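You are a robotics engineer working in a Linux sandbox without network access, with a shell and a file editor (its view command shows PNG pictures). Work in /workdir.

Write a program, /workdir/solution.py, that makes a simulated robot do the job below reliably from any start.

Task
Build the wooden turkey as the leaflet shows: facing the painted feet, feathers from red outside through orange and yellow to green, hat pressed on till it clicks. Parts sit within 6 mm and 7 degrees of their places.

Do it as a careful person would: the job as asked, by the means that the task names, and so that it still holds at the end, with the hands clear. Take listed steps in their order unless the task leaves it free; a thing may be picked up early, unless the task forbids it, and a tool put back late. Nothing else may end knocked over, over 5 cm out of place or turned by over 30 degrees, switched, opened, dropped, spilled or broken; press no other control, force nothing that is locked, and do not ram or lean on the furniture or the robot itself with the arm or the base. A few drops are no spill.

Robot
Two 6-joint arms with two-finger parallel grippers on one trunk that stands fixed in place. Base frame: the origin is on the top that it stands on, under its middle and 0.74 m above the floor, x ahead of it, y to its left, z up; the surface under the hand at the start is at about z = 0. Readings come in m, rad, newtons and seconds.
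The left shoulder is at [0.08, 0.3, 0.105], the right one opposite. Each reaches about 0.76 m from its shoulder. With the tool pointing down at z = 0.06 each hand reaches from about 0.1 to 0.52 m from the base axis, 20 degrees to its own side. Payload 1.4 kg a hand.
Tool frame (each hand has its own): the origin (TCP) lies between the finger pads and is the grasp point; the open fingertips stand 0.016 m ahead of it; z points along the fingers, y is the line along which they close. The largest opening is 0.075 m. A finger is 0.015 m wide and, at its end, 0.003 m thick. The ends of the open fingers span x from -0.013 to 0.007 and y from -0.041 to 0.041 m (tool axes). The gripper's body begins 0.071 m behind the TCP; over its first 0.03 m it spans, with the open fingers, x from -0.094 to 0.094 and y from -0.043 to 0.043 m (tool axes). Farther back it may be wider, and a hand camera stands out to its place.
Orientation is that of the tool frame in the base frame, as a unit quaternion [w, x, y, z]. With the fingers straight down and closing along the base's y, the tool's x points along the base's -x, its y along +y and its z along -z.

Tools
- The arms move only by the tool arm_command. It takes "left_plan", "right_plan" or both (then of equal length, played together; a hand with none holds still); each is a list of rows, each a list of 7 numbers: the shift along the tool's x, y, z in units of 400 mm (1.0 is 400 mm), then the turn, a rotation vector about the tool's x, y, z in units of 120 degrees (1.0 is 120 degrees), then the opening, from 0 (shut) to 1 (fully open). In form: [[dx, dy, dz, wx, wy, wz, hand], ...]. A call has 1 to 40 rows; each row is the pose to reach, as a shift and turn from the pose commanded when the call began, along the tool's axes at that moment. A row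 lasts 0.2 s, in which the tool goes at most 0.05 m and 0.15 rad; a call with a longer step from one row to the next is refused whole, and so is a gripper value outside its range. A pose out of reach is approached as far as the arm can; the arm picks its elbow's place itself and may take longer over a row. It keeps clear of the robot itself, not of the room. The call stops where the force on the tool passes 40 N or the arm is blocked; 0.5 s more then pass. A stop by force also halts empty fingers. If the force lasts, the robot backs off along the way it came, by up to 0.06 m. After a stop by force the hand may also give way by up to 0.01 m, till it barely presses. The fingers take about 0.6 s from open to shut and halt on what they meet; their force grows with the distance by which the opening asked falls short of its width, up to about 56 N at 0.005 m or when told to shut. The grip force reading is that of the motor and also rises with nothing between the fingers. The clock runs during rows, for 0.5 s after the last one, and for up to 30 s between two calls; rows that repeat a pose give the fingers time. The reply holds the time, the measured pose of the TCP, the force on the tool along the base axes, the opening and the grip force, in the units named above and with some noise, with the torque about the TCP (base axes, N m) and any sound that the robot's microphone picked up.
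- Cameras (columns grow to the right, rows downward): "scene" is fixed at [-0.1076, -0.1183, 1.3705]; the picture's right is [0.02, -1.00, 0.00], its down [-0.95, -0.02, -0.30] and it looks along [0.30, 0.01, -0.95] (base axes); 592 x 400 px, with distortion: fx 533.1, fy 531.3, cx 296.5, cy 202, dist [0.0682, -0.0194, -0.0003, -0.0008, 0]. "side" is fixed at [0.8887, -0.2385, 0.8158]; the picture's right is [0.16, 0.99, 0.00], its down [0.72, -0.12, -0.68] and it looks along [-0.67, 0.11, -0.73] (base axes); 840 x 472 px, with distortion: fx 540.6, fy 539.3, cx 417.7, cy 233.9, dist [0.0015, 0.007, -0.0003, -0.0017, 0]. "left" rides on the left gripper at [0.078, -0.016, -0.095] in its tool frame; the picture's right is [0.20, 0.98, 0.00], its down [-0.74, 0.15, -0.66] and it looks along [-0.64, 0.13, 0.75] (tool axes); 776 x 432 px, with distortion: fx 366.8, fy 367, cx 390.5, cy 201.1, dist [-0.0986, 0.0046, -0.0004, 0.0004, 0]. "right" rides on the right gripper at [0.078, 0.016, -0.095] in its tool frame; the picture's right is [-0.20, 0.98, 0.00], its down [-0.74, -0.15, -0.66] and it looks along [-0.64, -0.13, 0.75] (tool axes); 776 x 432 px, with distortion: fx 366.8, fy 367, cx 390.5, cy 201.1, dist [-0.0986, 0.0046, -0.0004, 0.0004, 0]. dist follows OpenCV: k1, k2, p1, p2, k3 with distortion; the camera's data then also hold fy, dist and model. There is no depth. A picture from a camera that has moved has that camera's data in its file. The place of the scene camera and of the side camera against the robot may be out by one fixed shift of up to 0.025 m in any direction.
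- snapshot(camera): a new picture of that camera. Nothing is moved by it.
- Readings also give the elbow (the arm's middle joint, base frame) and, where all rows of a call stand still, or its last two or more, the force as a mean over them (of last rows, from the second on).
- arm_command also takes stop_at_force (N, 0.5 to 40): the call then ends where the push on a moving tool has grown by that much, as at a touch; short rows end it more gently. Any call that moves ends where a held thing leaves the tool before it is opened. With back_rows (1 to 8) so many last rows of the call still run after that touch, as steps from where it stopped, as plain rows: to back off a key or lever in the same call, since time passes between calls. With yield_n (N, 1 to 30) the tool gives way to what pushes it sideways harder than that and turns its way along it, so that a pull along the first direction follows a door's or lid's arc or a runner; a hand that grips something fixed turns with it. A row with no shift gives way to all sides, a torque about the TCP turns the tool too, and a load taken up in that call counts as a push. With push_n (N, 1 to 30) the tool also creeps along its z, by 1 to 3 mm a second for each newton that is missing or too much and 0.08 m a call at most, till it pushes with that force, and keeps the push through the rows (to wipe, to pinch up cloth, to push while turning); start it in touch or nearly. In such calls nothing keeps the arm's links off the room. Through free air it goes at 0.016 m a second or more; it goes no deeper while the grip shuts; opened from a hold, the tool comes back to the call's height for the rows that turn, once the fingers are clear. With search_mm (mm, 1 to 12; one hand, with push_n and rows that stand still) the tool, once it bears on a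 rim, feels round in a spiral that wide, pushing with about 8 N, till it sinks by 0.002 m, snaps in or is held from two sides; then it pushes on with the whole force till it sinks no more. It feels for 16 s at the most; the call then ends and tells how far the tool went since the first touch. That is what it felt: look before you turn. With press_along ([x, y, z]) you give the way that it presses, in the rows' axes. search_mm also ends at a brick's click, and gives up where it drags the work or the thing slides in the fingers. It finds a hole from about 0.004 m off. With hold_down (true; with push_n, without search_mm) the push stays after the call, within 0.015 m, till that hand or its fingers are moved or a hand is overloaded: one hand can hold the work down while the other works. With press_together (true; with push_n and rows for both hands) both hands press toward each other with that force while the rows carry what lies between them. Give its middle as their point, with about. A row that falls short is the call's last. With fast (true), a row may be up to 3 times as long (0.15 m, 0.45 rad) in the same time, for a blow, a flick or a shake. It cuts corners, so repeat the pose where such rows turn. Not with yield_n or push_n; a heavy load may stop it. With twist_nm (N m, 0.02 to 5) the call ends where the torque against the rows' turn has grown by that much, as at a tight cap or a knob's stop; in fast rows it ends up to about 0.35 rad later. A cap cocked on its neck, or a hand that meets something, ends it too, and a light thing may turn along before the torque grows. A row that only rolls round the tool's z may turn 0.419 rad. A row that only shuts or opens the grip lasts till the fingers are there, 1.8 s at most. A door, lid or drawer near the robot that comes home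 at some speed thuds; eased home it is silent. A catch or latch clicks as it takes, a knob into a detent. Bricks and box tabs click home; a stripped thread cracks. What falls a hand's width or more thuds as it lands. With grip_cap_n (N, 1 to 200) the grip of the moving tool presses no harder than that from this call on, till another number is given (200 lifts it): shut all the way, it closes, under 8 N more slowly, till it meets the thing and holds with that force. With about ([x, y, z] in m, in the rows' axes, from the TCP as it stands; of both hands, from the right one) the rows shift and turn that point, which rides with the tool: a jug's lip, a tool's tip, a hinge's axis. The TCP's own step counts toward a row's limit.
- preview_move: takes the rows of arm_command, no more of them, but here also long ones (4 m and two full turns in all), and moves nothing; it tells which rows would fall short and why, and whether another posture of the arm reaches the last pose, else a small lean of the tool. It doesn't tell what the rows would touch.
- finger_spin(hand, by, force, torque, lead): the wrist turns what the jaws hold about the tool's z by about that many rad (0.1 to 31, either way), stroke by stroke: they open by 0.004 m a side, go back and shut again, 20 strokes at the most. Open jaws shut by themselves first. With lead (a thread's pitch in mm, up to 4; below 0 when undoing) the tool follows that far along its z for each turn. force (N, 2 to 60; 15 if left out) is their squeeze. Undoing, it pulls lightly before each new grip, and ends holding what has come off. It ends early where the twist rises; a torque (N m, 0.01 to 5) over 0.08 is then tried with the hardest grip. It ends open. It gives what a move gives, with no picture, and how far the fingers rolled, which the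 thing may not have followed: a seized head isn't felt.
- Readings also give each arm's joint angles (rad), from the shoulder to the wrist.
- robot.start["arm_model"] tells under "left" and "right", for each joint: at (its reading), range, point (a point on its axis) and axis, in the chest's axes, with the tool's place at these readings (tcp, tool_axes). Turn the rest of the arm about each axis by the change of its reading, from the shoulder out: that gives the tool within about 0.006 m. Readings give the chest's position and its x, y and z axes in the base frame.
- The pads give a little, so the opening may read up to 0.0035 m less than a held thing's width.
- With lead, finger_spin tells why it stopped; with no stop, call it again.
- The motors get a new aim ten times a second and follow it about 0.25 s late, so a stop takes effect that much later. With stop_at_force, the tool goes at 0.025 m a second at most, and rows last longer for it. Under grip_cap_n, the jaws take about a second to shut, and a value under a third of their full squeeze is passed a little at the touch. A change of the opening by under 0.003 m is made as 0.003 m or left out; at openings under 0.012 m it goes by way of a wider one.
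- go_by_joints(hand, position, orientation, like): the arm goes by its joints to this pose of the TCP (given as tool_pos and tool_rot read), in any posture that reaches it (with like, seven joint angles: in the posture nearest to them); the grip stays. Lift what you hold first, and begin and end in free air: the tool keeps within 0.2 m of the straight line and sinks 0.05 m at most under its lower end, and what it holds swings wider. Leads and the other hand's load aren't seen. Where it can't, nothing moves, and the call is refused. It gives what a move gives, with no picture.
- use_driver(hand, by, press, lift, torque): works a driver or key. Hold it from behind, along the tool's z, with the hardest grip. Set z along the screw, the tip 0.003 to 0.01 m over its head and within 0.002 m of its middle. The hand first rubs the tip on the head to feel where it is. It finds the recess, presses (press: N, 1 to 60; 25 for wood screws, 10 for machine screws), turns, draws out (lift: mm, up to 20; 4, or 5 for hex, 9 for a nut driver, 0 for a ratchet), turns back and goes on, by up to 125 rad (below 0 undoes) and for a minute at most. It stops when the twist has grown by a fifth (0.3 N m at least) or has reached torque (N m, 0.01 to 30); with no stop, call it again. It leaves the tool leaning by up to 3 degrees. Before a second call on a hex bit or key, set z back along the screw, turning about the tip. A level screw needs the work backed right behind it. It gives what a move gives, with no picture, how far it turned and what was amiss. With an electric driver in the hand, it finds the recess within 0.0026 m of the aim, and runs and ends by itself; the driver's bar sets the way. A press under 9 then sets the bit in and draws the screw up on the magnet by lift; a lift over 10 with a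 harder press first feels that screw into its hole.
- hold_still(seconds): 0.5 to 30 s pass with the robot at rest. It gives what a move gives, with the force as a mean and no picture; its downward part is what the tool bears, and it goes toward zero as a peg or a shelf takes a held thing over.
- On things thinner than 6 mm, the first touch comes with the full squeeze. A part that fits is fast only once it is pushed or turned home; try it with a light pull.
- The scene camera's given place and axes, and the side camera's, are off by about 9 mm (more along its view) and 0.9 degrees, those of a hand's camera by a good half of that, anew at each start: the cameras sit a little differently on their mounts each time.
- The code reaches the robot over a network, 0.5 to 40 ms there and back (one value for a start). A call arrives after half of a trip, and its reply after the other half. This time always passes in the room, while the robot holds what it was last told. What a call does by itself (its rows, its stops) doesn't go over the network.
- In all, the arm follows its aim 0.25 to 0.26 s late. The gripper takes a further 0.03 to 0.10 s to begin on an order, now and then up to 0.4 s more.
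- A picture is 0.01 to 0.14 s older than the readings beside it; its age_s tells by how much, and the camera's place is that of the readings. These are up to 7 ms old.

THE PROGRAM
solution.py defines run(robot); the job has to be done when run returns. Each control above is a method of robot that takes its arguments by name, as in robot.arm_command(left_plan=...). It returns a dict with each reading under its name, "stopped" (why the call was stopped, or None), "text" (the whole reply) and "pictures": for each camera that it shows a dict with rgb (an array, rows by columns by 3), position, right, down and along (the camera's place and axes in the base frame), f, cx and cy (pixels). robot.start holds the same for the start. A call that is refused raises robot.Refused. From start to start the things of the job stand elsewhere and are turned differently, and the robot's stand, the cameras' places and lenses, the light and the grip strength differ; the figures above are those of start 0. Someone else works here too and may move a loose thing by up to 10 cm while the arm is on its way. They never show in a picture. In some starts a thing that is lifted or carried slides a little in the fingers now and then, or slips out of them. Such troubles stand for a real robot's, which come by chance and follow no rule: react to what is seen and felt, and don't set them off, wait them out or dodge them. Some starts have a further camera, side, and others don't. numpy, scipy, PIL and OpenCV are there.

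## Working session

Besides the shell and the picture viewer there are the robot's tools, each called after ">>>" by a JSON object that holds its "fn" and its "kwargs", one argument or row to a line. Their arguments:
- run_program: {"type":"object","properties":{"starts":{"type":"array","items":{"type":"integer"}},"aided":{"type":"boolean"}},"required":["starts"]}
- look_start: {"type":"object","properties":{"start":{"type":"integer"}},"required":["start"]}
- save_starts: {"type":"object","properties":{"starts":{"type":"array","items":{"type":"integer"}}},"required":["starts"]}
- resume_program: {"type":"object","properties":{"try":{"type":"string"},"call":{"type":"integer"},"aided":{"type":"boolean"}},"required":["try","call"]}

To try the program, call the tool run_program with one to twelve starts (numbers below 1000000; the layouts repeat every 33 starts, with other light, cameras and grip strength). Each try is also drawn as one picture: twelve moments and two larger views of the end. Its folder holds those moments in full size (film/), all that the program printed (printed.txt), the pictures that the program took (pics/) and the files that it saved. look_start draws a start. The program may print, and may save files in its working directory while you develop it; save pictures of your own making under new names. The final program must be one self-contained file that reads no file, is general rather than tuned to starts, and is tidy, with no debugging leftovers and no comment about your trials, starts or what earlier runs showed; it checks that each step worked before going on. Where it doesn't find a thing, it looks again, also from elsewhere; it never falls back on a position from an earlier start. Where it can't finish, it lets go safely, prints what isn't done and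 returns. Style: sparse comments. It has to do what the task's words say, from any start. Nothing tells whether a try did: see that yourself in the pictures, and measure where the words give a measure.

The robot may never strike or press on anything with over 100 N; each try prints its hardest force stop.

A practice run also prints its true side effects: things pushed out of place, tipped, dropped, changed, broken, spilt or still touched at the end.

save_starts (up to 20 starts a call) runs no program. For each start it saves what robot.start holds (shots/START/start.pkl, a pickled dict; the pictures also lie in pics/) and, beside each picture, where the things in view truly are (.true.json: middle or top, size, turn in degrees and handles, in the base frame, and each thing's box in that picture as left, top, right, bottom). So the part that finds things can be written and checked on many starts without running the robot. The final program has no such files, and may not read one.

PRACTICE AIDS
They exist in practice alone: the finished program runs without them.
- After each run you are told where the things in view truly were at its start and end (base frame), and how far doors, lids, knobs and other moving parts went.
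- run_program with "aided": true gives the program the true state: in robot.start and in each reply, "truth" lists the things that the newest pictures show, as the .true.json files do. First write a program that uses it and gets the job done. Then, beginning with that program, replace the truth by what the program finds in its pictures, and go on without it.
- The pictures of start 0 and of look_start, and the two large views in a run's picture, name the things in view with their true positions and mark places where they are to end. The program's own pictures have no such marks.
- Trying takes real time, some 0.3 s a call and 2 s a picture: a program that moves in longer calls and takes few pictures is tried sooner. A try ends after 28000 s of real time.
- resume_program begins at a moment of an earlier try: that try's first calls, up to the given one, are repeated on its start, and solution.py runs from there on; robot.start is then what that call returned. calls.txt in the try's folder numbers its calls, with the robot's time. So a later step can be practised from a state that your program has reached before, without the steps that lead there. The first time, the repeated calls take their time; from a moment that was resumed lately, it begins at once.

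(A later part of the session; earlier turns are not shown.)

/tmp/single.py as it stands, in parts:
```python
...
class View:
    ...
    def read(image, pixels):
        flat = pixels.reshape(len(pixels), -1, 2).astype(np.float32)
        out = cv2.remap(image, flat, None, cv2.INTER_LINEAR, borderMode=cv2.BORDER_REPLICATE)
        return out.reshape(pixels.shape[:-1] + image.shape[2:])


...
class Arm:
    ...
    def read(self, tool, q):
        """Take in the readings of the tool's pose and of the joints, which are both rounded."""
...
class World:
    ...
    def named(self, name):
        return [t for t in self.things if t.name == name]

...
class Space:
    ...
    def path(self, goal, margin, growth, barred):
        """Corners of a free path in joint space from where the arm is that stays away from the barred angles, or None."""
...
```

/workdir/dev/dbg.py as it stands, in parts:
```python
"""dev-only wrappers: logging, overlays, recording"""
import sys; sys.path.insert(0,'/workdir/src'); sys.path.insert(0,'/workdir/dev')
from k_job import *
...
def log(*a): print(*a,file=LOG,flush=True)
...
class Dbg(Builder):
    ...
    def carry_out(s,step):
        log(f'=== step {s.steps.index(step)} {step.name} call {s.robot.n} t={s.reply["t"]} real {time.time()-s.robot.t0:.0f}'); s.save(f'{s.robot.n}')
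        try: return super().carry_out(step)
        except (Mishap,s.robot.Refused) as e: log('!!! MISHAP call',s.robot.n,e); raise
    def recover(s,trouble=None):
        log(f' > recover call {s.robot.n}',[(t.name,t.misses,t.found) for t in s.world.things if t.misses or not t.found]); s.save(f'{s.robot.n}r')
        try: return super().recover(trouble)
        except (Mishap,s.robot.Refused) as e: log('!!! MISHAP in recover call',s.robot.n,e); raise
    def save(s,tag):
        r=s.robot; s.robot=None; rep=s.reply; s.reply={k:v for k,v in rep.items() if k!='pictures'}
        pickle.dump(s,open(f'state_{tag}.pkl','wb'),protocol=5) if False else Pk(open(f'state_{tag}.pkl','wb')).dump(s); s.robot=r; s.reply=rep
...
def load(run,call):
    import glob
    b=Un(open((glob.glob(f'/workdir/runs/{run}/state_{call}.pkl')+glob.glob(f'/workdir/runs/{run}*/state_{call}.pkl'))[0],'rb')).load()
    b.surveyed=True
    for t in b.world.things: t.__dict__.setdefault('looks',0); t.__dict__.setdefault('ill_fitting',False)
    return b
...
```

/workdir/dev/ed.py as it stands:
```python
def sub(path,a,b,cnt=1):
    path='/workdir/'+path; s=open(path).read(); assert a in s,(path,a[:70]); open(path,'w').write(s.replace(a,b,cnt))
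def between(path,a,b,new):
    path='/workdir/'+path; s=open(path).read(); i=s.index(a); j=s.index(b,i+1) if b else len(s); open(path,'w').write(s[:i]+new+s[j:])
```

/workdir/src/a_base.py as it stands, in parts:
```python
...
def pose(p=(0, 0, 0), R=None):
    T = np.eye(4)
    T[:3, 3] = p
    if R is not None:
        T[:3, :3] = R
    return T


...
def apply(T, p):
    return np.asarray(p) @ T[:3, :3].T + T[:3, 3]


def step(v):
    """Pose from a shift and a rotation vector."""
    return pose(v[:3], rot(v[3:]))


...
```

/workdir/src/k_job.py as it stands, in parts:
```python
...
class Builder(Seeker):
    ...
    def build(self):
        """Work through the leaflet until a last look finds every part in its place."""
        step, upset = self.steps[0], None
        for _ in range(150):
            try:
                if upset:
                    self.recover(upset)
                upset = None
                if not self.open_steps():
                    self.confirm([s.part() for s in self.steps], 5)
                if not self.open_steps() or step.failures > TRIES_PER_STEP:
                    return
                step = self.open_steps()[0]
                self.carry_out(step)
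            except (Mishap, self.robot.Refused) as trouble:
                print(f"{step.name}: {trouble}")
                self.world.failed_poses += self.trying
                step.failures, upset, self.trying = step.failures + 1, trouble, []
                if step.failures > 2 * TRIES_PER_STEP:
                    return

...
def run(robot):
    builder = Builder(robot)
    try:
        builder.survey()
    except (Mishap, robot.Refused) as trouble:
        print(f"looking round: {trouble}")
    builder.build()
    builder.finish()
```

```bash
cd /workdir; cat src/f_find.py
```

```text
from e_world import *

# ---------------------------------------------------------------- finding things anywhere

AREA = ((-0.1, 0.85), (-0.9, 0.9))
BOARD = 0.025
COMES_IN = {"tail": "rack", "wing": "rack", **dict.fromkeys(FEATHERS, "quiver")}
WITH_SHEEN = {"body": ("stand",), "head": ("body", "stand")}


class Finder:
    """Looks in one view for things whose place is not known; if thorough, also for parts that have fallen on others."""

    def __init__(self, world, view, thorough=True):
        self.world, self.view, self.thorough = world, view, thorough
        self.camera = world.cameras[view.name]

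    def hidden(self, paints):
        """Mask of the pixels that show the robot, or known things of these paints."""
        view = self.view
        grid = np.stack(np.meshgrid(np.arange(1, view.width, 4), np.arange(1, view.height, 4)), -1)
        seen = cast(view.ray(grid.reshape(-1, 2)), self.world.scene(view.name))[1].reshape(grid.shape[:2])
        robot = np.isin(seen, [PAINTS.index("grey"), PAINTS.index("black")]).astype(np.uint8)
        mask = np.isin(seen, paints) | (cv2.dilate(robot, np.ones((3, 3), np.uint8)) > 0)
        return np.kron(mask, np.ones((4, 4), bool))[:view.height, :view.width]

    def on_tops(self, kind, rests):
        """Poses in these rests, on the table or on a board, where the picture has a patch of the kind's colour and shape."""
        view, C = self.view, self.camera.pose()
        cell = max(0.002, kind.shape.radius / 28)
        paints = [kind.paint] + [PAINTS.index(p) for p in WITH_SHEEN.get(PAINTS[kind.paint], ()) if self.thorough]
        evidence = np.where(self.hidden(paints), 0, np.max([view.layer(p) for p in paints], 0) - 0.3).astype(np.float32)
        origin, size = np.array([AREA[0][0], AREA[1][0]]), int(kind.shape.radius / cell)
        xy = np.stack(np.meshgrid(np.arange(*AREA[0], cell), np.arange(*AREA[1], cell)), -1).astype(np.float32)
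        out, pad = [], 3 * size
        for rest, raised in itertools.product(rests, (False, True) if kind.grasps and self.thorough else (False,)):
            level = apply(rest, kind.shape.middle)[2] + raised * BOARD
            P = apply(inv(C), np.dstack([xy, np.full(xy.shape[:2], level)]))
            px = view.pixel(P).astype(np.float32)
            top = cv2.remap(evidence, px, None, cv2.INTER_LINEAR) * (P[..., 2] > 0.05) * (np.abs(P[..., :2]).max(-1) < 1.3 * P[..., 2])
            soft = cv2.GaussianBlur(np.maximum(top, 0), (0, 0), 0.3 * kind.shape.radius / cell)
            peaks = np.argwhere((soft == cv2.dilate(soft, np.ones((size, size), np.uint8))) & (soft > 0.03))
            top = np.pad(top.astype(np.float32), pad)
            for row, col in peaks[np.argsort(-soft[tuple(peaks.T)])[:5]]:
                spot = origin + np.array([col, row]) * cell
                boards = [t for t in self.world.things[:3] if t.found and t.shape.distance(apply(inv(t.pose()), [[*spot, 0.01]])) < 0.02]
                if raised and not boards:
                    continue
                for yaw in np.arange(0, 2 * math.pi / self.symmetry(kind, rest), rad(12)):
                    T = pose([*spot, boards[0].shape.corners[:, 2].max() if raised else 0], rot(Z * yaw)) @ rest
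                    stamp = self.stamp(kind.shape, T, level, spot, cell, 2 * size)
                    scores = cv2.matchTemplate(top[row:row + 2 * pad + 1, col:col + 2 * pad + 1], stamp, cv2.TM_CCORR)
                    _, score, _, where = cv2.minMaxLoc(scores)
                    out.append((score * (1.4 if rest[2, 2] > 0.99 else 1), shifted(T, [*((np.array(where) - size) * cell), 0]), None))
        return out

    def printed_faces(self):
        """Poses of the leaflet, facing the robot, where the picture shows its grid of drawings with bare paper between."""
        view, C, out = self.view, inv(self.camera.pose()), []
        light = np.where(self.hidden([]), np.nan, view.layer(LIGHT, 1.5))
        spots = np.stack(np.meshgrid(np.arange(0.3, 0.9, 0.012), np.arange(*AREA[1], 0.012), [0]), -1).reshape(-1, 3)
        for yaw in np.radians(np.arange(-130, -49, 5)):
            P = apply(C, spots[:, None, None] + LEAFLET_GRID @ rot(Z * yaw).T)
            px = view.pixel(P)
            shade = np.where(view.inside(px) & (np.abs(P[..., :2]).max(-1) < 1.3 * P[..., 2]), view.read(light, px), np.nan)
            darker = np.minimum(shade[..., :-1:2], shade[..., 2::2]) - shade[..., 1::2]
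            scores = np.nansum(np.clip(2 * darker, -1, 1), (1, 2)) / 12
            out.append((scores.max(), pose(spots[scores.argmax()], rot(Z * yaw)), None))
        return out

    @staticmethod
    def symmetry(kind, rest):
        return len(kind.turns) if rest[2, 2] > 0.99 else 1

    def stamp(self, shape, T, level, spot, cell, half):
        """The shape's shadow from the camera on a level plane: weights that reward it filled and its surround empty."""
        eye, mask = self.camera.pose()[:3, 3], np.zeros((2 * half + 1,) * 2, np.uint8)
        for solid in shape.solids:
            if solid.paint == shape.solids[0].paint:
                P = apply(T, solid.corners) - eye
                flat = (eye + P * ((level - eye[2]) / np.minimum(P[:, 2:], -0.01)))[:, :2]
                cv2.fillConvexPoly(mask, cv2.convexHull(np.rint(((flat - spot) / cell + half) * 8).astype(np.int32)), 1, shift=3)
        ring = cv2.dilate(mask, np.ones((7, 7), np.uint8)) - mask
        return (mask / max(mask.sum(), 1) - 0.7 * ring / max(ring.sum(), 1)).astype(np.float32)

    def in_holders(self, thing):
        """Poses in the holders' free sockets, by how well the picture's colour fits there."""
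        out, C = [], inv(self.camera.pose())
        scene = self.world.scene(self.view.name)
        for holder in self.world.known():
            for name, socket in SOCKETS.get(holder.name, ()):
                for T in (holder.pose() @ t @ socket for t in holder.kind.turns):
                    if name != ("feather" if thing.name in FEATHERS else thing.name) or self.taken(thing, T, holder):
                        continue
                    P = apply(C @ T, (thing.shape.probes[thing.shape.probes[:, 2] > 0.005] - thing.shape.middle) * 0.8 + thing.shape.middle)
                    px = self.view.pixel(P)
                    shown = (P[:, 2] > 0.03) & self.view.inside(px)
                    shown[shown] = cast(P[shown] / P[shown, 2:], scene)[0] > P[shown, 2]
                    if shown.mean() > 0.4:
                        out.append((self.view.read(self.view.layer(thing.kind.paint), px[shown]).mean() - 0.1, T, holder))
        return out

    def taken(self, thing, T, holder=None):
        """Would the thing at T cut into another one?"""
        points = apply(T, np.vstack([thing.shape.middle, 0.65 * thing.shape.corners + 0.35 * thing.shape.middle]))
        return any(t.shape.distance(apply(inv(t.pose()), points)).min() < -0.001
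                   for t in self.world.known() if t is not holder and thing not in t.chain())

    def candidates(self, thing, leaning):
        """Parts that come in a holder are first sought there; from afar, a standing one would pass for a lying one."""
        if thing.name == "leaflet":
            return self.printed_faces()
        out, holder = self.in_holders(thing), COMES_IN.get(thing.name)
        if not holder or self.thorough and (self.view.name in HANDS or self.world.named(holder)[0].found):
            out += self.on_tops(thing.kind, self.leanings(thing.kind) if leaning else thing.kind.rests)
        if thing.name == "quiver" and not self.thorough:
            out = [g for g in out if self.plumage(g[1]) > 0.15]
        return [g for g in out if min(np.linalg.norm(g[1][:3, 3] - foot) for foot in FOOT.values()) < 0.68]

    def plumage(self, T):
        """How much of the feathers' colours shows over a quiver at T."""
        points = np.array(list(itertools.product(np.linspace(-0.08, 0.08, 17), (-0.045, 0.045), (0.08, 0.1, 0.12))))
        px = self.view.pixel(apply(inv(self.camera.pose()) @ T, points))
        return np.max([self.view.read(self.view.layer(PAINTS.index(p)), px) for p in FEATHERS], 0).mean()

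    def guesses(self, thing, leaning):
        """The likeliest poses, each with a score and the holder that it stands in. Leaning ones are lifted onto what they meet."""
        out = []
        for score, T, holder in sorted(self.candidates(thing, leaning), key=lambda g: -g[0]):
            if score < 0.15 or len(out) == (10 if self.thorough else 5):
                break
            nearer = unit((self.camera.pose() - T)[:3, 3])
            lifted = (shifted(T, nearer * d) for d in np.arange(4 if leaning and not holder else 1) * 0.01)
            T = next((U for U in lifted if not self.taken(thing, U, holder)), None)
            if T is not None and not any(d < 0.015 and a < 0.4 for d, a in (gap(T, g[1]) for g in out)):
                out.append((score, T, holder))
        return out

    def leanings(self, kind):
        """Some poses in which a fallen part might lean on something."""
        rng, rests = self.world.rng, [rest[:3, :3] for rest in kind.rests if rest[2, 2] < 0.99]
        return [lying(kind.shape, rot(X * a) @ rot(Z * rng.uniform(0, 7)) @ rests[k % len(rests)])
                for k, a in enumerate(np.linspace(0, 1, 14) ** 1.3)]

    def suppose(self, thing, T, holder, leaning, mm, degrees):
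        """Believe that the thing is about at T."""
        if holder:
            return thing.stand_in(holder, inv(holder.pose()) @ T)
        cov = thing.level_spread(T, mm, degrees, 15 * leaning)
        cov[:3, :3] += leaning * np.outer(*[0.015 * unit((inv(T) @ self.camera.pose())[:3, 3] - thing.shape.middle)] * 2)
        thing.reset(None, T, cov)

    def shaken(self, thing, tries):
        """The best try so far, turned this way and that, if it is anywhere near fitting."""
        merit, _, fit, *_ = max(tries, key=lambda t: t[0], default=(0, False, None))
        about = pose(thing.shape.middle)
        return [(0.6, self.camera.pose() @ fit.pose @ about @ pose(R=rot(0.5 * unit(w))) @ inv(about), None)
                for w in self.world.rng.normal(size=(12, 3)) if merit > 0.7]

    def find(self, thing, least=0.65):
        """Search the view for a thing. Where it is not found, what was believed of it stays."""
        world, kind, tries = self.world, thing.kind, []
        least = 0.85 if thing.name == "leaflet" else least
        before, saved = thing.pose(), (thing.found, thing.parent, thing.local, thing.socket, world.belief.P.copy())
        for stage in range(4 if self.thorough and kind.grasps and self.view.name in HANDS else 1):
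            if any(valid and fit.support > (0.85 if stage == 1 else 0.95) for _, valid, fit, *_ in tries):
                break
            thing.found, leaning = False, stage > 0
            guesses = self.guesses(thing, leaning) if stage < 2 else self.shaken(thing, tries)
            thing.found = True
            for score, T, holder in guesses:
                T = T if holder else min((T @ t for t in kind.turns), key=lambda U: gap(U, before)[1])
                self.suppose(thing, T, holder, leaning, 4 + 40 * thing.shape.radius, 7)
                fit = world.fit(self.view, thing)
                if fit.size:
                    valid = (fit.good(0.8 if leaning else least) and fit.painted > least - 0.15
                             and not self.taken(thing, self.camera.pose() @ fit.pose, holder))
                    tries.append(((fit.support + fit.painted + score) / 2 + 0.1 * bool(holder) - 0.05 * leaning, valid, fit, T, holder, leaning))
        _, valid, fit, *place = max(tries, key=lambda t: (t[1], t[0]), default=(0, False, None))
        if not valid:
            thing.found, thing.parent, thing.local, thing.socket, world.belief.P = saved
            return False
        self.suppose(thing, *place, 60, 20)
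        world.take_in(self.camera, thing, fit, spread(0.3, 0.3))
        thing.misses = 0
        thing.forget_looks()
        return True

    def find_missing(self):
        absent = set()
        for thing in self.world.things:
            if not thing.found and thing.name not in absent and not self.find(thing):
                absent.add(thing.name)
```

```bash
cd /workdir/dev; cat > /tmp/e1.py <<'EOF'
import sys; sys.path.insert(0,'/workdir/dev')
from ed import *
sub('src/k_job.py','''            except (Mishap, self.robot.Refused) as trouble:
                print(f"{step.name}: {trouble}")''','''            except Exception as trouble:
                print(f"{step.name}: {trouble}")''')
sub('src/k_job.py','''            except (Mishap, self.robot.Refused) as trouble:
                print(f"clearing''','''            except Exception as trouble:
                print(f"clearing''')
sub('src/k_job.py','''    except (Mishap, robot.Refused) as trouble:
        print(f"looking round''','''    except Exception as trouble:
        print(f"looking round''')
sub('dev/dbg.py','''        except (Mishap,s.robot.Refused) as e: log('!!! MISHAP call',s.robot.n,e); raise
''','''        except (Mishap,s.robot.Refused) as e: log('!!! MISHAP call',s.robot.n,e); raise
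        except Exception: log(traceback.format_exc()); raise
''')
sub('dev/dbg.py','''        except (Mishap,s.robot.Refused) as e: log('!!! MISHAP in recover call',s.robot.n,e); raise
''','''        except (Mishap,s.robot.Refused) as e: log('!!! MISHAP in recover call',s.robot.n,e); raise
        except Exception: log(traceback.format_exc()); raise
''')
EOF
python3 /tmp/e1.py; cd /workdir; python3 -c "
import sys; sys.path.insert(0,'src'); import k_job"; dev/stub; df -h /workdir | tail -1; du -sh runs
```

```text
/dev/vda        252G   12G   71G  14% /
9.1G	runs
```

>>> {"fn": "run_program", "kwargs": {
  "starts": [50,51,58,60,61,62,63,73,85]
}}

```text
start 50: the program ran to its end; ended at 904 s after 744 calls; force stops 0; side effects: none; picture: runs/040_start50/film.png
truly, at the start (base frame, m): turkey stand middle [0.276, -0.17, 0.013], turned 162.0 degrees; tail block middle [0.444, -0.434, 0.069], turned -82.0 degrees; turkey body middle [0.152, -0.463, 0.053], turned -128.0 degrees; turkey wing middle [0.294, -0.44, 0.032], turned 98.0 degrees; turkey wing middle [0.309, -0.548, 0.032], turned -82.0 degrees; turkey head middle [0.348, -0.319, 0.009], turned 92.0 degrees; red feather middle [0.312, 0.112, 0.076], turned -61.0 degrees; orange feather middle [0.352, 0.226, 0.076], turned -61.0 degrees; yellow feather middle [0.43, 0.085, 0.076], turned -61.0 degrees; green feather middle [0.286, 0.159, 0.076], turned -61.0 degrees; yellow feather middle [0.378, 0.179, 0.076], turned -61.0 degrees; orange feather middle [0.338, 0.065, 0.076], turned -61.0 degrees; red feather middle [0.404, 0.132, 0.076], turned -61.0 degrees; turkey hat middle [0.147, 0.235, 0.015], turned -13.0 degrees; feather holder middle [0.349, 0.132, 0.011], turned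 -61.0 degrees; parts holder middle [0.376, -0.484, 0.013], turned -82.0 degrees
truly, at the end (base frame, m): turkey stand middle [0.276, -0.17, 0.013], turned 162.0 degrees; tail block middle [0.263, -0.213, 0.069], turned -18.0 degrees; turkey body middle [0.281, -0.156, 0.065], turned -18.0 degrees; turkey wing middle [0.338, -0.175, 0.079], turned -18.0 degrees; turkey wing middle [0.223, -0.138, 0.079], turned 162.0 degrees; turkey head middle [0.282, -0.152, 0.148], turned 162.0 degrees; red feather middle [0.347, -0.239, 0.137], turned 162.0 degrees; orange feather middle [0.203, -0.191, 0.158], turned 162.0 degrees; yellow feather middle [0.296, -0.223, 0.172], turned 162.0 degrees; green feather middle [0.262, -0.213, 0.177], turned 163.0 degrees; yellow feather middle [0.23, -0.201, 0.172], turned 162.0 degrees; orange feather middle [0.324, -0.23, 0.158], turned 162.0 degrees; red feather middle [0.179, -0.185, 0.137], turned 162.0 degrees; turkey hat middle [0.281, -0.156, 0.205], turned 32.0 degrees; feather holder middle [0.349, 0.132, 0.011], turned -61.0 degrees
The turkey is built.

start 51: the program ran to its end; ended at 886 s after 807 calls; force stops 0; side effects: none; picture: runs/040_start51/film.png
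truly, at the start (base frame, m): turkey stand middle [0.241, -0.042, 0.013], turned 4.0 degrees; tail block middle [0.383, -0.301, 0.069], turned -88.0 degrees; turkey body middle [0.451, -0.117, 0.053], turned 159.0 degrees; turkey wing middle [0.232, -0.293, 0.032], turned 92.0 degrees; turkey wing middle [0.237, -0.402, 0.032], turned -88.0 degrees; turkey head middle [0.506, -0.547, 0.009], turned -61.0 degrees; red feather middle [0.343, 0.208, 0.076], turned -109.0 degrees; orange feather middle [0.458, 0.258, 0.076], turned -109.0 degrees; yellow feather middle [0.401, 0.102, 0.076], turned -109.0 degrees; green feather middle [0.361, 0.259, 0.076], turned -109.0 degrees; yellow feather middle [0.437, 0.204, 0.076], turned -109.0 degrees; orange feather middle [0.325, 0.157, 0.076], turned -109.0 degrees; red feather middle [0.419, 0.153, 0.076], turned -109.0 degrees; turkey hat middle [0.211, 0.234, 0.015], turned -164.0 degrees; parts holder middle [0.309, -0.344, 0.013], turned -88.0 degrees; feather holder middle [0.383, 0.194, 0.011], turned -109.0 degrees
truly, at the end (base frame, m): turkey stand middle [0.241, -0.042, 0.013], turned 4.0 degrees; tail block middle [0.238, 0.003, 0.069], turned 4.0 degrees; turkey body middle [0.243, -0.057, 0.065], turned -176.0 degrees; turkey wing middle [0.303, -0.053, 0.08], turned 4.0 degrees; turkey wing middle [0.183, -0.062, 0.079], turned -176.0 degrees; turkey head middle [0.243, -0.062, 0.148], turned 4.0 degrees; red feather middle [0.15, -0.003, 0.137], turned 4.0 degrees; orange feather middle [0.301, 0.01, 0.158], turned -176.0 degrees; yellow feather middle [0.272, 0.007, 0.172], turned -176.0 degrees; green feather middle [0.238, 0.005, 0.177], turned -175.0 degrees; yellow feather middle [0.203,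 0.003, 0.172], turned -176.0 degrees; orange feather middle [0.174, 0.0, 0.158], turned -176.0 degrees; red feather middle [0.326, 0.009, 0.137], turned -176.0 degrees; turkey hat middle [0.243, -0.057, 0.205], turned -131.0 degrees; parts holder middle [0.309, -0.344, 0.013], turned -88.0 degrees; feather holder middle [0.383, 0.195, 0.011], turned -109.0 degrees
The turkey is built.

start 58: the program ran to its end; ended at 889 s after 714 calls; force stops 0; side effects: none; picture: runs/040_start58/film.png
truly, at the start (base frame, m): turkey stand middle [0.409, 0.22, 0.013], turned 179.0 degrees; tail block middle [0.46, -0.031, 0.069], turned -79.0 degrees; turkey body middle [0.166, 0.206, 0.053], turned 124.0 degrees; turkey wing middle [0.31, -0.046, 0.032], turned 101.0 degrees; turkey wing middle [0.332, -0.153, 0.032], turned -79.0 degrees; turkey head middle [0.213, -0.13, 0.009], turned -112.0 degrees; red feather middle [0.225, 0.54, 0.076], turned -83.0 degrees; orange feather middle [0.305, 0.631, 0.076], turned -83.0 degrees; yellow feather middle [0.324, 0.47, 0.076], turned -83.0 degrees; green feather middle [0.219, 0.593, 0.076], turned -83.0 degrees; yellow feather middle [0.311, 0.577, 0.076], turned -83.0 degrees; orange feather middle [0.231, 0.486, 0.076], turned -83.0 degrees; red feather middle [0.317, 0.523, 0.076], turned -83.0 degrees; turkey hat middle [0.46, 0.397, 0.015], turned 5.0 degrees; parts holder middle [0.395, -0.085, 0.013], turned -79.0 degrees; turkey leaflet middle [0.676, 0.244, 0.133], turned -90.0 degrees
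truly, at the end (base frame, m): turkey stand middle [0.409, 0.22, 0.013], turned 179.0 degrees; tail block middle [0.408, 0.175, 0.069], turned -1.0 degrees; turkey body middle [0.41, 0.235, 0.065], turned 179.0 degrees; turkey wing middle [0.349, 0.237, 0.079], turned 179.0 degrees; turkey wing middle [0.47, 0.234, 0.079], turned -1.0 degrees; turkey head middle [0.409, 0.238, 0.148], turned 179.0 degrees; red feather middle [0.496, 0.173, 0.137], turned 179.0 degrees; orange feather middle [0.344, 0.177, 0.158], turned 179.0 degrees; yellow feather middle [0.442, 0.174, 0.172], turned 179.0 degrees; green feather middle [0.407, 0.175, 0.177], turned 179.0 degrees; yellow feather middle [0.373, 0.176, 0.172], turned 179.0 degrees; orange feather middle [0.472, 0.173, 0.158], turned 179.0 degrees; red feather middle [0.32, 0.177, 0.137], turned 179.0 degrees; turkey hat middle [0.409, 0.231, 0.205], turned 52.0 degrees; parts holder middle [0.395, -0.085, 0.013], turned -79.0 degrees
wing: the wing is not as it was thought to be
wing: the wing is not as it was thought to be
The turkey is built.

start 60: the program ran to its end; ended at 1015 s after 838 calls; force stops 0; side effects: none; picture: runs/040_start60/film.png
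truly, at the start (base frame, m): turkey stand middle [0.33, -0.217, 0.013], turned 170.0 degrees; tail block middle [0.419, -0.42, 0.069], turned -82.0 degrees; turkey body middle [0.507, -0.587, 0.053], turned 6.0 degrees; turkey wing middle [0.269, -0.427, 0.032], turned 98.0 degrees; turkey wing middle [0.284, -0.535, 0.032], turned -82.0 degrees; turkey head middle [0.059, -0.613, 0.009], turned -159.0 degrees; red feather middle [0.25, 0.066, 0.076], turned -55.0 degrees; orange feather middle [0.278, 0.184, 0.076], turned -55.0 degrees; yellow feather middle [0.37, 0.051, 0.076], turned -55.0 degrees; green feather middle [0.219, 0.111, 0.076], turned -55.0 degrees; yellow feather middle [0.308, 0.14, 0.076], turned -55.0 degrees; orange feather middle [0.281, 0.022, 0.076], turned -55.0 degrees; red feather middle [0.339, 0.096, 0.076], turned -55.0 degrees; turkey hat middle [0.165, -0.281, 0.015], turned -51.0 degrees; parts holder middle [0.351, -0.47, 0.013], turned -82.0 degrees; feather holder middle [0.285, 0.09, 0.011], turned -55.0 degrees
truly, at the end (base frame, m): turkey stand middle [0.33, -0.217, 0.013], turned 170.0 degrees; tail block middle [0.322, -0.261, 0.069], turned -10.0 degrees; turkey body middle [0.333, -0.202, 0.065], turned -10.0 degrees; turkey wing middle [0.273, -0.192, 0.079], turned 170.0 degrees; turkey wing middle [0.392, -0.211, 0.079], turned -10.0 degrees; turkey head middle [0.334, -0.197, 0.148], turned 170.0 degrees; red feather middle [0.409, -0.276, 0.137], turned 170.0 degrees; orange feather middle [0.259, -0.252, 0.158], turned 170.0 degrees; yellow feather middle [0.357, -0.266, 0.172], turned 170.0 degrees; green feather middle [0.323, -0.261, 0.177], turned 170.0 degrees; yellow feather middle [0.289, -0.253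, 0.172], turned 170.0 degrees; orange feather middle [0.385, -0.272, 0.158], turned 170.0 degrees; red feather middle [0.235, -0.247, 0.137], turned 170.0 degrees; turkey hat middle [0.333, -0.202, 0.205], turned -115.0 degrees; feather holder middle [0.285, 0.09, 0.011], turned -55.0 degrees
body: the body or its place has shifted
wing: the wing or its place has shifted
The turkey is built.

start 61: the program ran to its end; ended at 894 s after 749 calls; force stops 0; side effects: none; picture: runs/040_start61/film.png
truly, at the start (base frame, m): turkey stand middle [0.325, -0.18, 0.013], turned -178.0 degrees; tail block middle [0.461, -0.475, 0.069], turned -95.0 degrees; turkey body middle [0.166, -0.481, 0.053], turned -47.0 degrees; turkey wing middle [0.313, -0.448, 0.032], turned 85.0 degrees; turkey wing middle [0.304, -0.557, 0.032], turned -95.0 degrees; turkey head middle [0.203, -0.627, 0.009], turned -94.0 degrees; red feather middle [0.245, 0.137, 0.076], turned -94.0 degrees; orange feather middle [0.34, 0.212, 0.076], turned -94.0 degrees; yellow feather middle [0.329, 0.051, 0.076], turned -94.0 degrees; green feather middle [0.248, 0.191, 0.076], turned -94.0 degrees; yellow feather middle [0.336, 0.158, 0.076], turned -94.0 degrees; orange feather middle [0.241, 0.084, 0.076], turned -94.0 degrees; red feather middle [0.333, 0.105, 0.076], turned -94.0 degrees; turkey hat middle [0.48, 0.095, 0.015], turned 80.0 degrees; turkey leaflet middle [0.614, -0.257, 0.133], turned -89.0 degrees; feather holder middle [0.287, 0.135, 0.011], turned -94.0 degrees
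truly, at the end (base frame, m): turkey stand middle [0.325, -0.18, 0.013], turned -178.0 degrees; tail block middle [0.326, -0.225, 0.069], turned 1.0 degrees; turkey body middle [0.325, -0.165, 0.065], turned 2.0 degrees; turkey wing middle [0.265, -0.168, 0.079], turned -178.0 degrees; turkey wing middle [0.385, -0.163, 0.079], turned 2.0 degrees; turkey head middle [0.325, -0.16, 0.148], turned -178.0 degrees; red feather middle [0.414, -0.222, 0.137], turned -179.0 degrees; orange feather middle [0.262, -0.225, 0.158], turned -179.0 degrees; yellow feather middle [0.361, -0.225, 0.172], turned -179.0 degrees; green feather middle [0.326, -0.225, 0.177], turned -179.0 degrees; yellow feather middle [0.292, -0.227, 0.172], turned -179.0 degrees; orange feather middle [0.39, -0.223, 0.158], turned -179.0 degrees; red feather middle [0.238, -0.227, 0.137], turned -179.0 degrees; turkey hat middle [0.325, -0.165, 0.205], turned 74.0 degrees; feather holder middle [0.287, 0.135, 0.011], turned -94.0 degrees
wing: the wing or its place has shifted
wing: the wing or its place has shifted
The turkey is built.

start 62: the program ran to its end; ended at 863 s after 755 calls; force stops 0; side effects: none; picture: runs/040_start62/film.png
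truly, at the start (base frame, m): turkey stand middle [0.324, 0.271, 0.013], turned 88.0 degrees; tail block middle [0.395, 0.02, 0.069], turned -90.0 degrees; turkey body middle [0.338, -0.193, 0.053], turned -66.0 degrees; turkey wing middle [0.245, 0.035, 0.032], turned 90.0 degrees; turkey wing middle [0.245, -0.075, 0.032], turned -90.0 degrees; turkey head middle [0.019, 0.131, 0.009], turned 12.0 degrees; red feather middle [0.245, 0.574, 0.076], turned -94.0 degrees; orange feather middle [0.341, 0.648, 0.076], turned -94.0 degrees; yellow feather middle [0.329, 0.486, 0.076], turned -94.0 degrees; green feather middle [0.249, 0.627, 0.076], turned -94.0 degrees; yellow feather middle [0.337, 0.594, 0.076], turned -94.0 degrees; orange feather middle [0.242, 0.52, 0.076], turned -94.0 degrees; red feather middle [0.333, 0.54, 0.076], turned -94.0 degrees; turkey hat middle [0.424, 0.59, 0.015], turned -34.0 degrees; turkey leaflet middle [0.615, 0.306, 0.133], turned -89.0 degrees; parts holder middle [0.32, -0.02, 0.013], turned -90.0 degrees
truly, at the end (base frame, m): turkey stand middle [0.324, 0.271, 0.013], turned 88.0 degrees; tail block middle [0.28, 0.274, 0.069], turned -92.0 degrees; turkey body middle [0.339, 0.271, 0.065], turned -92.0 degrees; turkey wing middle [0.337, 0.211, 0.079], turned -92.0 degrees; turkey wing middle [0.341, 0.331, 0.079], turned 88.0 degrees; turkey head middle [0.344, 0.271, 0.148], turned 87.0 degrees; red feather middle [0.274, 0.186, 0.137], turned -92.0 degrees; orange feather middle [0.281, 0.337, 0.158], turned 88.0 degrees; yellow feather middle [0.278, 0.239, 0.172], turned -92.0 degrees; green feather middle [0.278, 0.275, 0.177], turned -91.0 degrees; yellow feather middle [0.279, 0.308, 0.172], turned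 -92.0 degrees; orange feather middle [0.275, 0.21, 0.158], turned -92.0 degrees; red feather middle [0.282, 0.362, 0.137], turned -92.0 degrees; turkey hat middle [0.339, 0.271, 0.205], turned -120.0 degrees; parts holder middle [0.32, -0.02, 0.013], turned -90.0 degrees
The turkey is built.

start 63: the program ran to its end; ended at 900 s after 877 calls; force stops 0; side effects: none; picture: runs/040_start63/film.png
truly, at the start (base frame, m): turkey stand middle [0.233, 0.039, 0.013], turned 22.0 degrees; tail block middle [0.35, -0.32, 0.069], turned -122.0 degrees; turkey body middle [0.167, -0.224, 0.053], turned -136.0 degrees; turkey wing middle [0.23, -0.228, 0.032], turned 58.0 degrees; turkey wing middle [0.173, -0.321, 0.032], turned -122.0 degrees; turkey head middle [0.56, -0.333, 0.009], turned -155.0 degrees; red feather middle [0.364, 0.29, 0.076], turned -94.0 degrees; orange feather middle [0.46, 0.364, 0.076], turned -94.0 degrees; yellow feather middle [0.448, 0.202, 0.076], turned -94.0 degrees; green feather middle [0.368, 0.343, 0.076], turned -94.0 degrees; yellow feather middle [0.456, 0.31, 0.076], turned -94.0 degrees; orange feather middle [0.36, 0.236, 0.076], turned -94.0 degrees; red feather middle [0.448, 0.251, 0.076], turned -94.0 degrees; turkey hat middle [0.213, 0.325, 0.015], turned -177.0 degrees; feather holder middle [0.406, 0.287, 0.011], turned -94.0 degrees; parts holder middle [0.265, -0.314, 0.013], turned -122.0 degrees
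truly, at the end (base frame, m): turkey stand middle [0.233, 0.039, 0.013], turned 22.0 degrees; tail block middle [0.216, 0.081, 0.069], turned -158.0 degrees; turkey body middle [0.239, 0.026, 0.065], turned 23.0 degrees; turkey wing middle [0.294, 0.049, 0.079], turned 23.0 degrees; turkey wing middle [0.183, 0.003, 0.079], turned -157.0 degrees; turkey head middle [0.24, 0.021, 0.148], turned 23.0 degrees; red feather middle [0.134, 0.049, 0.137], turned -158.0 degrees; orange feather middle [0.274, 0.107, 0.158], turned -158.0 degrees; yellow feather middle [0.184, 0.069, 0.172], turned -158.0 degrees; green feather middle [0.215, 0.082, 0.177], turned -156.0 degrees; yellow feather middle [0.248, 0.094, 0.172], turned -158.0 degrees; orange feather middle [0.157, 0.057, 0.158], turned 22.0 degrees; red feather middle [0.297, 0.115, 0.137], turned -158.0 degrees; turkey hat middle [0.238, 0.026, 0.205], turned 56.0 degrees; parts holder middle [0.265, -0.314, 0.013], turned -122.0 degrees; feather holder middle [0.407, 0.286, 0.011], turned -94.0 degrees
The turkey is built.

start 73: the program ran to its end; ended at 1124 s after 946 calls; force stops 0; side effects: none; picture: runs/040_start73/film.png
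truly, at the start (base frame, m): turkey stand middle [0.181, -0.003, 0.013], turned 116.0 degrees; tail block middle [0.47, -0.253, 0.069], turned -96.0 degrees; turkey body middle [0.186, -0.182, 0.053], turned -176.0 degrees; turkey wing middle [0.322, -0.224, 0.032], turned 84.0 degrees; turkey wing middle [0.312, -0.332, 0.032], turned -96.0 degrees; turkey head middle [0.468, -0.009, 0.009], turned -142.0 degrees; red feather middle [0.346, 0.357, 0.076], turned -82.0 degrees; orange feather middle [0.423, 0.45, 0.076], turned -82.0 degrees; yellow feather middle [0.446, 0.289, 0.076], turned -82.0 degrees; green feather middle [0.338, 0.41, 0.076], turned -82.0 degrees; yellow feather middle [0.431, 0.396, 0.076], turned -82.0 degrees; orange feather middle [0.353, 0.303, 0.076], turned -82.0 degrees; red feather middle [0.438, 0.348, 0.076], turned -82.0 degrees; turkey hat middle [0.186, 0.354, 0.015], turned -57.0 degrees; parts holder middle [0.391, -0.285, 0.013], turned -96.0 degrees; feather holder middle [0.387, 0.363, 0.011], turned -82.0 degrees
truly, at the end (base frame, m): turkey stand middle [0.181, -0.003, 0.013], turned 116.0 degrees; tail block middle [0.14, -0.022, 0.069], turned -64.0 degrees; turkey body middle [0.194, 0.004, 0.065], turned -64.0 degrees; turkey wing middle [0.167, 0.058, 0.079], turned 116.0 degrees; turkey wing middle [0.22, -0.05, 0.079], turned -64.0 degrees; turkey head middle [0.2, 0.007, 0.148], turned 116.0 degrees; red feather middle [0.18, -0.1, 0.137], turned -64.0 degrees; orange feather middle [0.112, 0.035, 0.158], turned 116.0 degrees; yellow feather middle [0.154, -0.054, 0.172], turned -64.0 degrees; green feather middle [0.137, -0.023, 0.177], turned 116.0 degrees; yellow feather middle [0.125, 0.009, 0.172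], turned -64.0 degrees; orange feather middle [0.167, -0.08, 0.158], turned -64.0 degrees; red feather middle [0.101, 0.057, 0.137], turned 116.0 degrees; turkey hat middle [0.198, 0.006, 0.205], turned 148.0 degrees; feather holder middle [0.388, 0.363, 0.011], turned -82.0 degrees; parts holder middle [0.391, -0.285, 0.013], turned -95.0 degrees
yellow: the right arm was stopped: stopped in row 8 (right hand): the held thing left the tool; the commanded pose is now the measured one
The turkey is built.

start 85: the program ran to its end; ended at 1006 s after 837 calls; force stops 0; side effects: none; picture: runs/040_start85/film.png
truly, at the start (base frame, m): turkey stand middle [0.179, 0.024, 0.013], turned 112.0 degrees; tail block middle [0.445, -0.23, 0.069], turned -90.0 degrees; turkey body middle [0.496, -0.056, 0.053], turned 19.0 degrees; turkey wing middle [0.295, -0.215, 0.032], turned 90.0 degrees; turkey wing middle [0.295, -0.324, 0.032], turned -90.0 degrees; turkey head middle [0.625, -0.24, 0.009], turned 31.0 degrees; red feather middle [0.348, 0.276, 0.076], turned -63.0 degrees; orange feather middle [0.398, 0.396, 0.076], turned -63.0 degrees; yellow feather middle [0.471, 0.252, 0.076], turned -63.0 degrees; green feather middle [0.331, 0.333, 0.076], turned -63.0 degrees; yellow feather middle [0.422, 0.348, 0.076], turned -63.0 degrees; orange feather middle [0.379, 0.237, 0.076], turned -63.0 degrees; red feather middle [0.447, 0.3, 0.076], turned -63.0 degrees; turkey hat middle [0.331, 0.515, 0.015], turned 97.0 degrees; parts holder middle [0.37, -0.27, 0.013], turned -90.0 degrees; feather holder middle [0.391, 0.302, 0.011], turned -63.0 degrees
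truly, at the end (base frame, m): turkey stand middle [0.179, 0.024, 0.013], turned 112.0 degrees; tail block middle [0.137, 0.007, 0.069], turned -68.0 degrees; turkey body middle [0.193, 0.03, 0.065], turned 112.0 degrees; turkey wing middle [0.17, 0.086, 0.079], turned 112.0 degrees; turkey wing middle [0.215, -0.026, 0.079], turned -68.0 degrees; turkey head middle [0.197, 0.032, 0.148], turned 113.0 degrees; red feather middle [0.17, -0.075, 0.137], turned -67.0 degrees; orange feather middle [0.111, 0.066, 0.158], turned -68.0 degrees; yellow feather middle [0.152, -0.025, 0.172], turned -68.0 degrees; green feather middle [0.138, 0.005, 0.177], turned -66.0 degrees; yellow feather middle [0.125, 0.039, 0.172], turned -68.0 degrees; orange feather middle [0.162, -0.052, 0.158], turned -67.0 degrees; red feather middle [0.102, 0.088, 0.137], turned 112.0 degrees; turkey hat middle [0.193, 0.03, 0.205], turned -41.0 degrees; parts holder middle [0.37, -0.27, 0.013], turned -90.0 degrees; feather holder middle [0.392, 0.302, 0.011], turned -63.0 degrees
head: the fingers shut to 16 mm on the head
red: a pose is out of the right arm's reach
yellow: the yellow or its place has shifted
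yellow: the yellow or its place has shifted
The turkey is built.
```

```bash
cd /workdir; N=10 W=150 dev/S 040 | grep -v "SHIFT.*on table" ; cat > /tmp/lean.py <<'EOF'
import sys; sys.path.insert(0,'/workdir/dev')
import os; os.chdir('/tmp')
from dbg import *
import glob
for d in sorted(glob.glob('/workdir/runs/039_*')+glob.glob('/workdir/runs/040_*')):
    L=open(d+'/log.txt').read()
    calls=[re.findall(r'=== step 5 hat call (\d+)',L)[0],re.findall(r'=== step 6 red call (\d+)',L)[0],max(int(f.split('_')[-1][:-4]) for f in glob.glob(d+'/state_*.pkl') if not f.endswith('r.pkl'))]
    out=[]
    for c in calls:
        b=load(os.path.basename(d),c); h=b.world.named('head')[0]; st=b.world.named('stand')[0]
        out.append((apply(inv(st.pose())@h.pose(),[0,0,0.085])*1000-[0,-15,0])[:2])
    print(d[-8:],*out)
EOF
python3 /tmp/lean.py
```

```text
## 040_start50 time 1102 986 744 903.5 click True ho 4 helper 6 short 2 2 2 2 2 2 -2 -2 2 2 -0 -0 0 0 1 1 0 0 1 1 
## 040_start51 time 1141 1018 807 886.2 click True ho 9 helper 5 short 1 1 -0 -0 -0 -0 -1 -1 0 0 -4 -4 0 0 2 2 1 1 1 1 
  SHIFT 41 tail in hand [1.5 0.1 6.7] 1deg
  SHIFT 79 body in hand [3.4 0.2 5.3] 1deg
  SHIFT 585 orange in hand [ 6.5 -0.  -1.6] 1deg
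## 040_start58 time 1047 924 714 889.5 click True ho 2 helper 7 short 1 1 2 2 2 2 1 1 0 0 -1 -1 0 0 0 0 -1 -1 0 0 
!!! MISHAP call 114 the wing is not as it was thought to be
!!! MISHAP call 182 the wing is not as it was thought to be
## 040_start60 time 1291 1156 838 1014.6 click True ho 5 helper 9 short 1 1 1 1 1 1 2 2 1 1 -0 -0 -1 -1 1 1 1 1 2 2 
  SHIFT 95 body in hand [ 9.3 -0.3  0.2] 9deg
!!! MISHAP call 95 the body or its place has shifted
  FOUND head in right at [  71.2 -623.2    8.3] z [-0.4  0.9  0.2] in None was [  69.2 -624.5   14.4]
  SHIFT 123 body in hand [ 6.1 -0.2 -0.1] 5deg
!!! MISHAP call 288 the wing or its place has shifted
## 040_start61 time 1111 985 749 893.8 click True ho 4 helper 8 short -0 -0 2 2 1 1 0 0 1 1 0 0 1 1 1 1 -0 -0 4 4 
  FOUND wing in right at [ 310.9 -444.1   31.7] z [-0.  0.  1.] in rack was None
  SHIFT 47 tail in hand [3.5 0.  3.7] 2deg
!!! MISHAP call 214 the wing or its place has shifted
!!! MISHAP call 236 the wing or its place has shifted
## 040_start62 time 1090 969 755 863.2 click True ho 5 helper 6 short 1 1 2 2 1 1 -1 -1 1 1 0 0 3 3 0 0 -1 -1 1 1 
## 040_start63 time 1182 1050 877 899.5 click True ho 13 helper 3 short 0 0 0 0 -0 -0 1 1 -0 -0 1 1 -1 -1 -0 -0 -2 -2 -1 -1 
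  FOUND hat in left at [208.9 323.   14.8] z [-0.  0.  1.] in None was None
  SHIFT 314 head in hand [-1.7  0.1 -3.7] 1deg
  SHIFT 315 head in hand [1.6 0.2 4.1] 2deg
  SHIFT 318 head in hand [-1.4 -0.1 -4.2] 2deg
  SHIFT 539 red in hand [3.5 0.6 2.3] 1deg
  SHIFT 542 red in hand [-3.5 -0.5 -2.4] 1deg
## 040_start73 time 1398 1210 946 1124.4 click True ho 11 helper 7 short 0 0 1 1 0 0 1 1 0 0 2 2 2 2 -0 -0 1 1 -2 -2 
  FOUND hat in left at [183.6 354.   14.8] z [-0. -0.  1.] in None was None
  REPLY 677 stopped in row 8 (right hand): the held thing left the tool; the commanded pose is now the measured one | heard: thud / stopped in row 8 (
!!! MISHAP call 677 the right arm was stopped: stopped in row 8 (right hand): the held thing left the tool; the commanded pose is now the measured one
  FOUND yellow in scene at [403.9 -36.6   2.9] z [-0.6  0.8  0. ] in None was None
## 040_start85 time 1270 1110 837 1006.0 click True ho 6 helper 4 short 1 1 3 3 -1 -1 -1 -1 2 2 -0 -0 2 2 -1 -1 0 0 
  SHIFT 43 tail in hand [1.6 0.2 4.9] 2deg
!!! MISHAP call 269 the fingers shut to 16 mm on the head
  FOUND head in right at [ 648.7 -196.1   11.2] z [ 0.1 -1.   0.1] in None was [ 629.  -235.7    8.6]
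!!! MISHAP call 372 a pose is out of the right arm's reach
  SHIFT 722 yellow in hand [5.5 0.  9.9] 3deg
!!! MISHAP call 722 the yellow or its place has shifted
  SHIFT 729 yellow in hand [-2.7  0.1 -7.7] 5deg
!!! MISHAP call 746 the yellow or its place has shifted
_start42 [-0.5 -0.7] [-0.4  0.5] [0.6 0.6]
_start43 [ 0.2 -0.7] [ 0.4 -0.9] [ 0.5 -0.4]
_start44 [ 0.5 -0.3] [ 0.6 -0.4] [-0.4 -0.6]
_start45 [-0.6  2.1] [-0.6  2.5] [-0.1  4.3]
_start46 [-0.4 -1.2] [-0.3 -0.4] [ 0.5 -2.4]
_start47 [ 0.5 -1.3] [ 0.3 -0.9] [ 0.3 -0.2]
_start48 [ 0.2 -0.5] [ 0.1 -0.2] [0.2 0. ]
_start49 [ 0.4 -1.1] [ 0.3 -0.9] [ 0.2 -0.5]
_start50 [ 1.8 -0.7] [ 0.4 -0.8] [-0.1  0.1]
_start51 [ 0.3 -0.4] [ 0.3 -0.6] [ 0.5 -0.4]
_start58 [0.1 3.2] [0.2 3.4] [0.4 4.4]
_start60 [ 0.2 -0.8] [-0.1  0.5] [-0.  -0.1]
_start61 [ 0.6 -0. ] [ 0.3 -0.4] [4.7 1.7]
_start62 [-2.4  0.7] [-0.3  0.4] [-1.5 -0.3]
_start63 [-0.4 -0.2] [-0.3 -0.5] [-1.  -0.6]
_start73 [ 0.  -1.4] [ 0.1 -3.1] [ 0.2 -4.5]
_start85 [-0.3 -0.7] [ 2.6 -0.8] [-0.1 -0.2]
```

```bash
cd /workdir; dev/stub "drop=0.2"; rm -rf runs/0[012]*/pics runs/0[012]*/v0*.jpg; du -sh runs
```

```text
11G	runs
```

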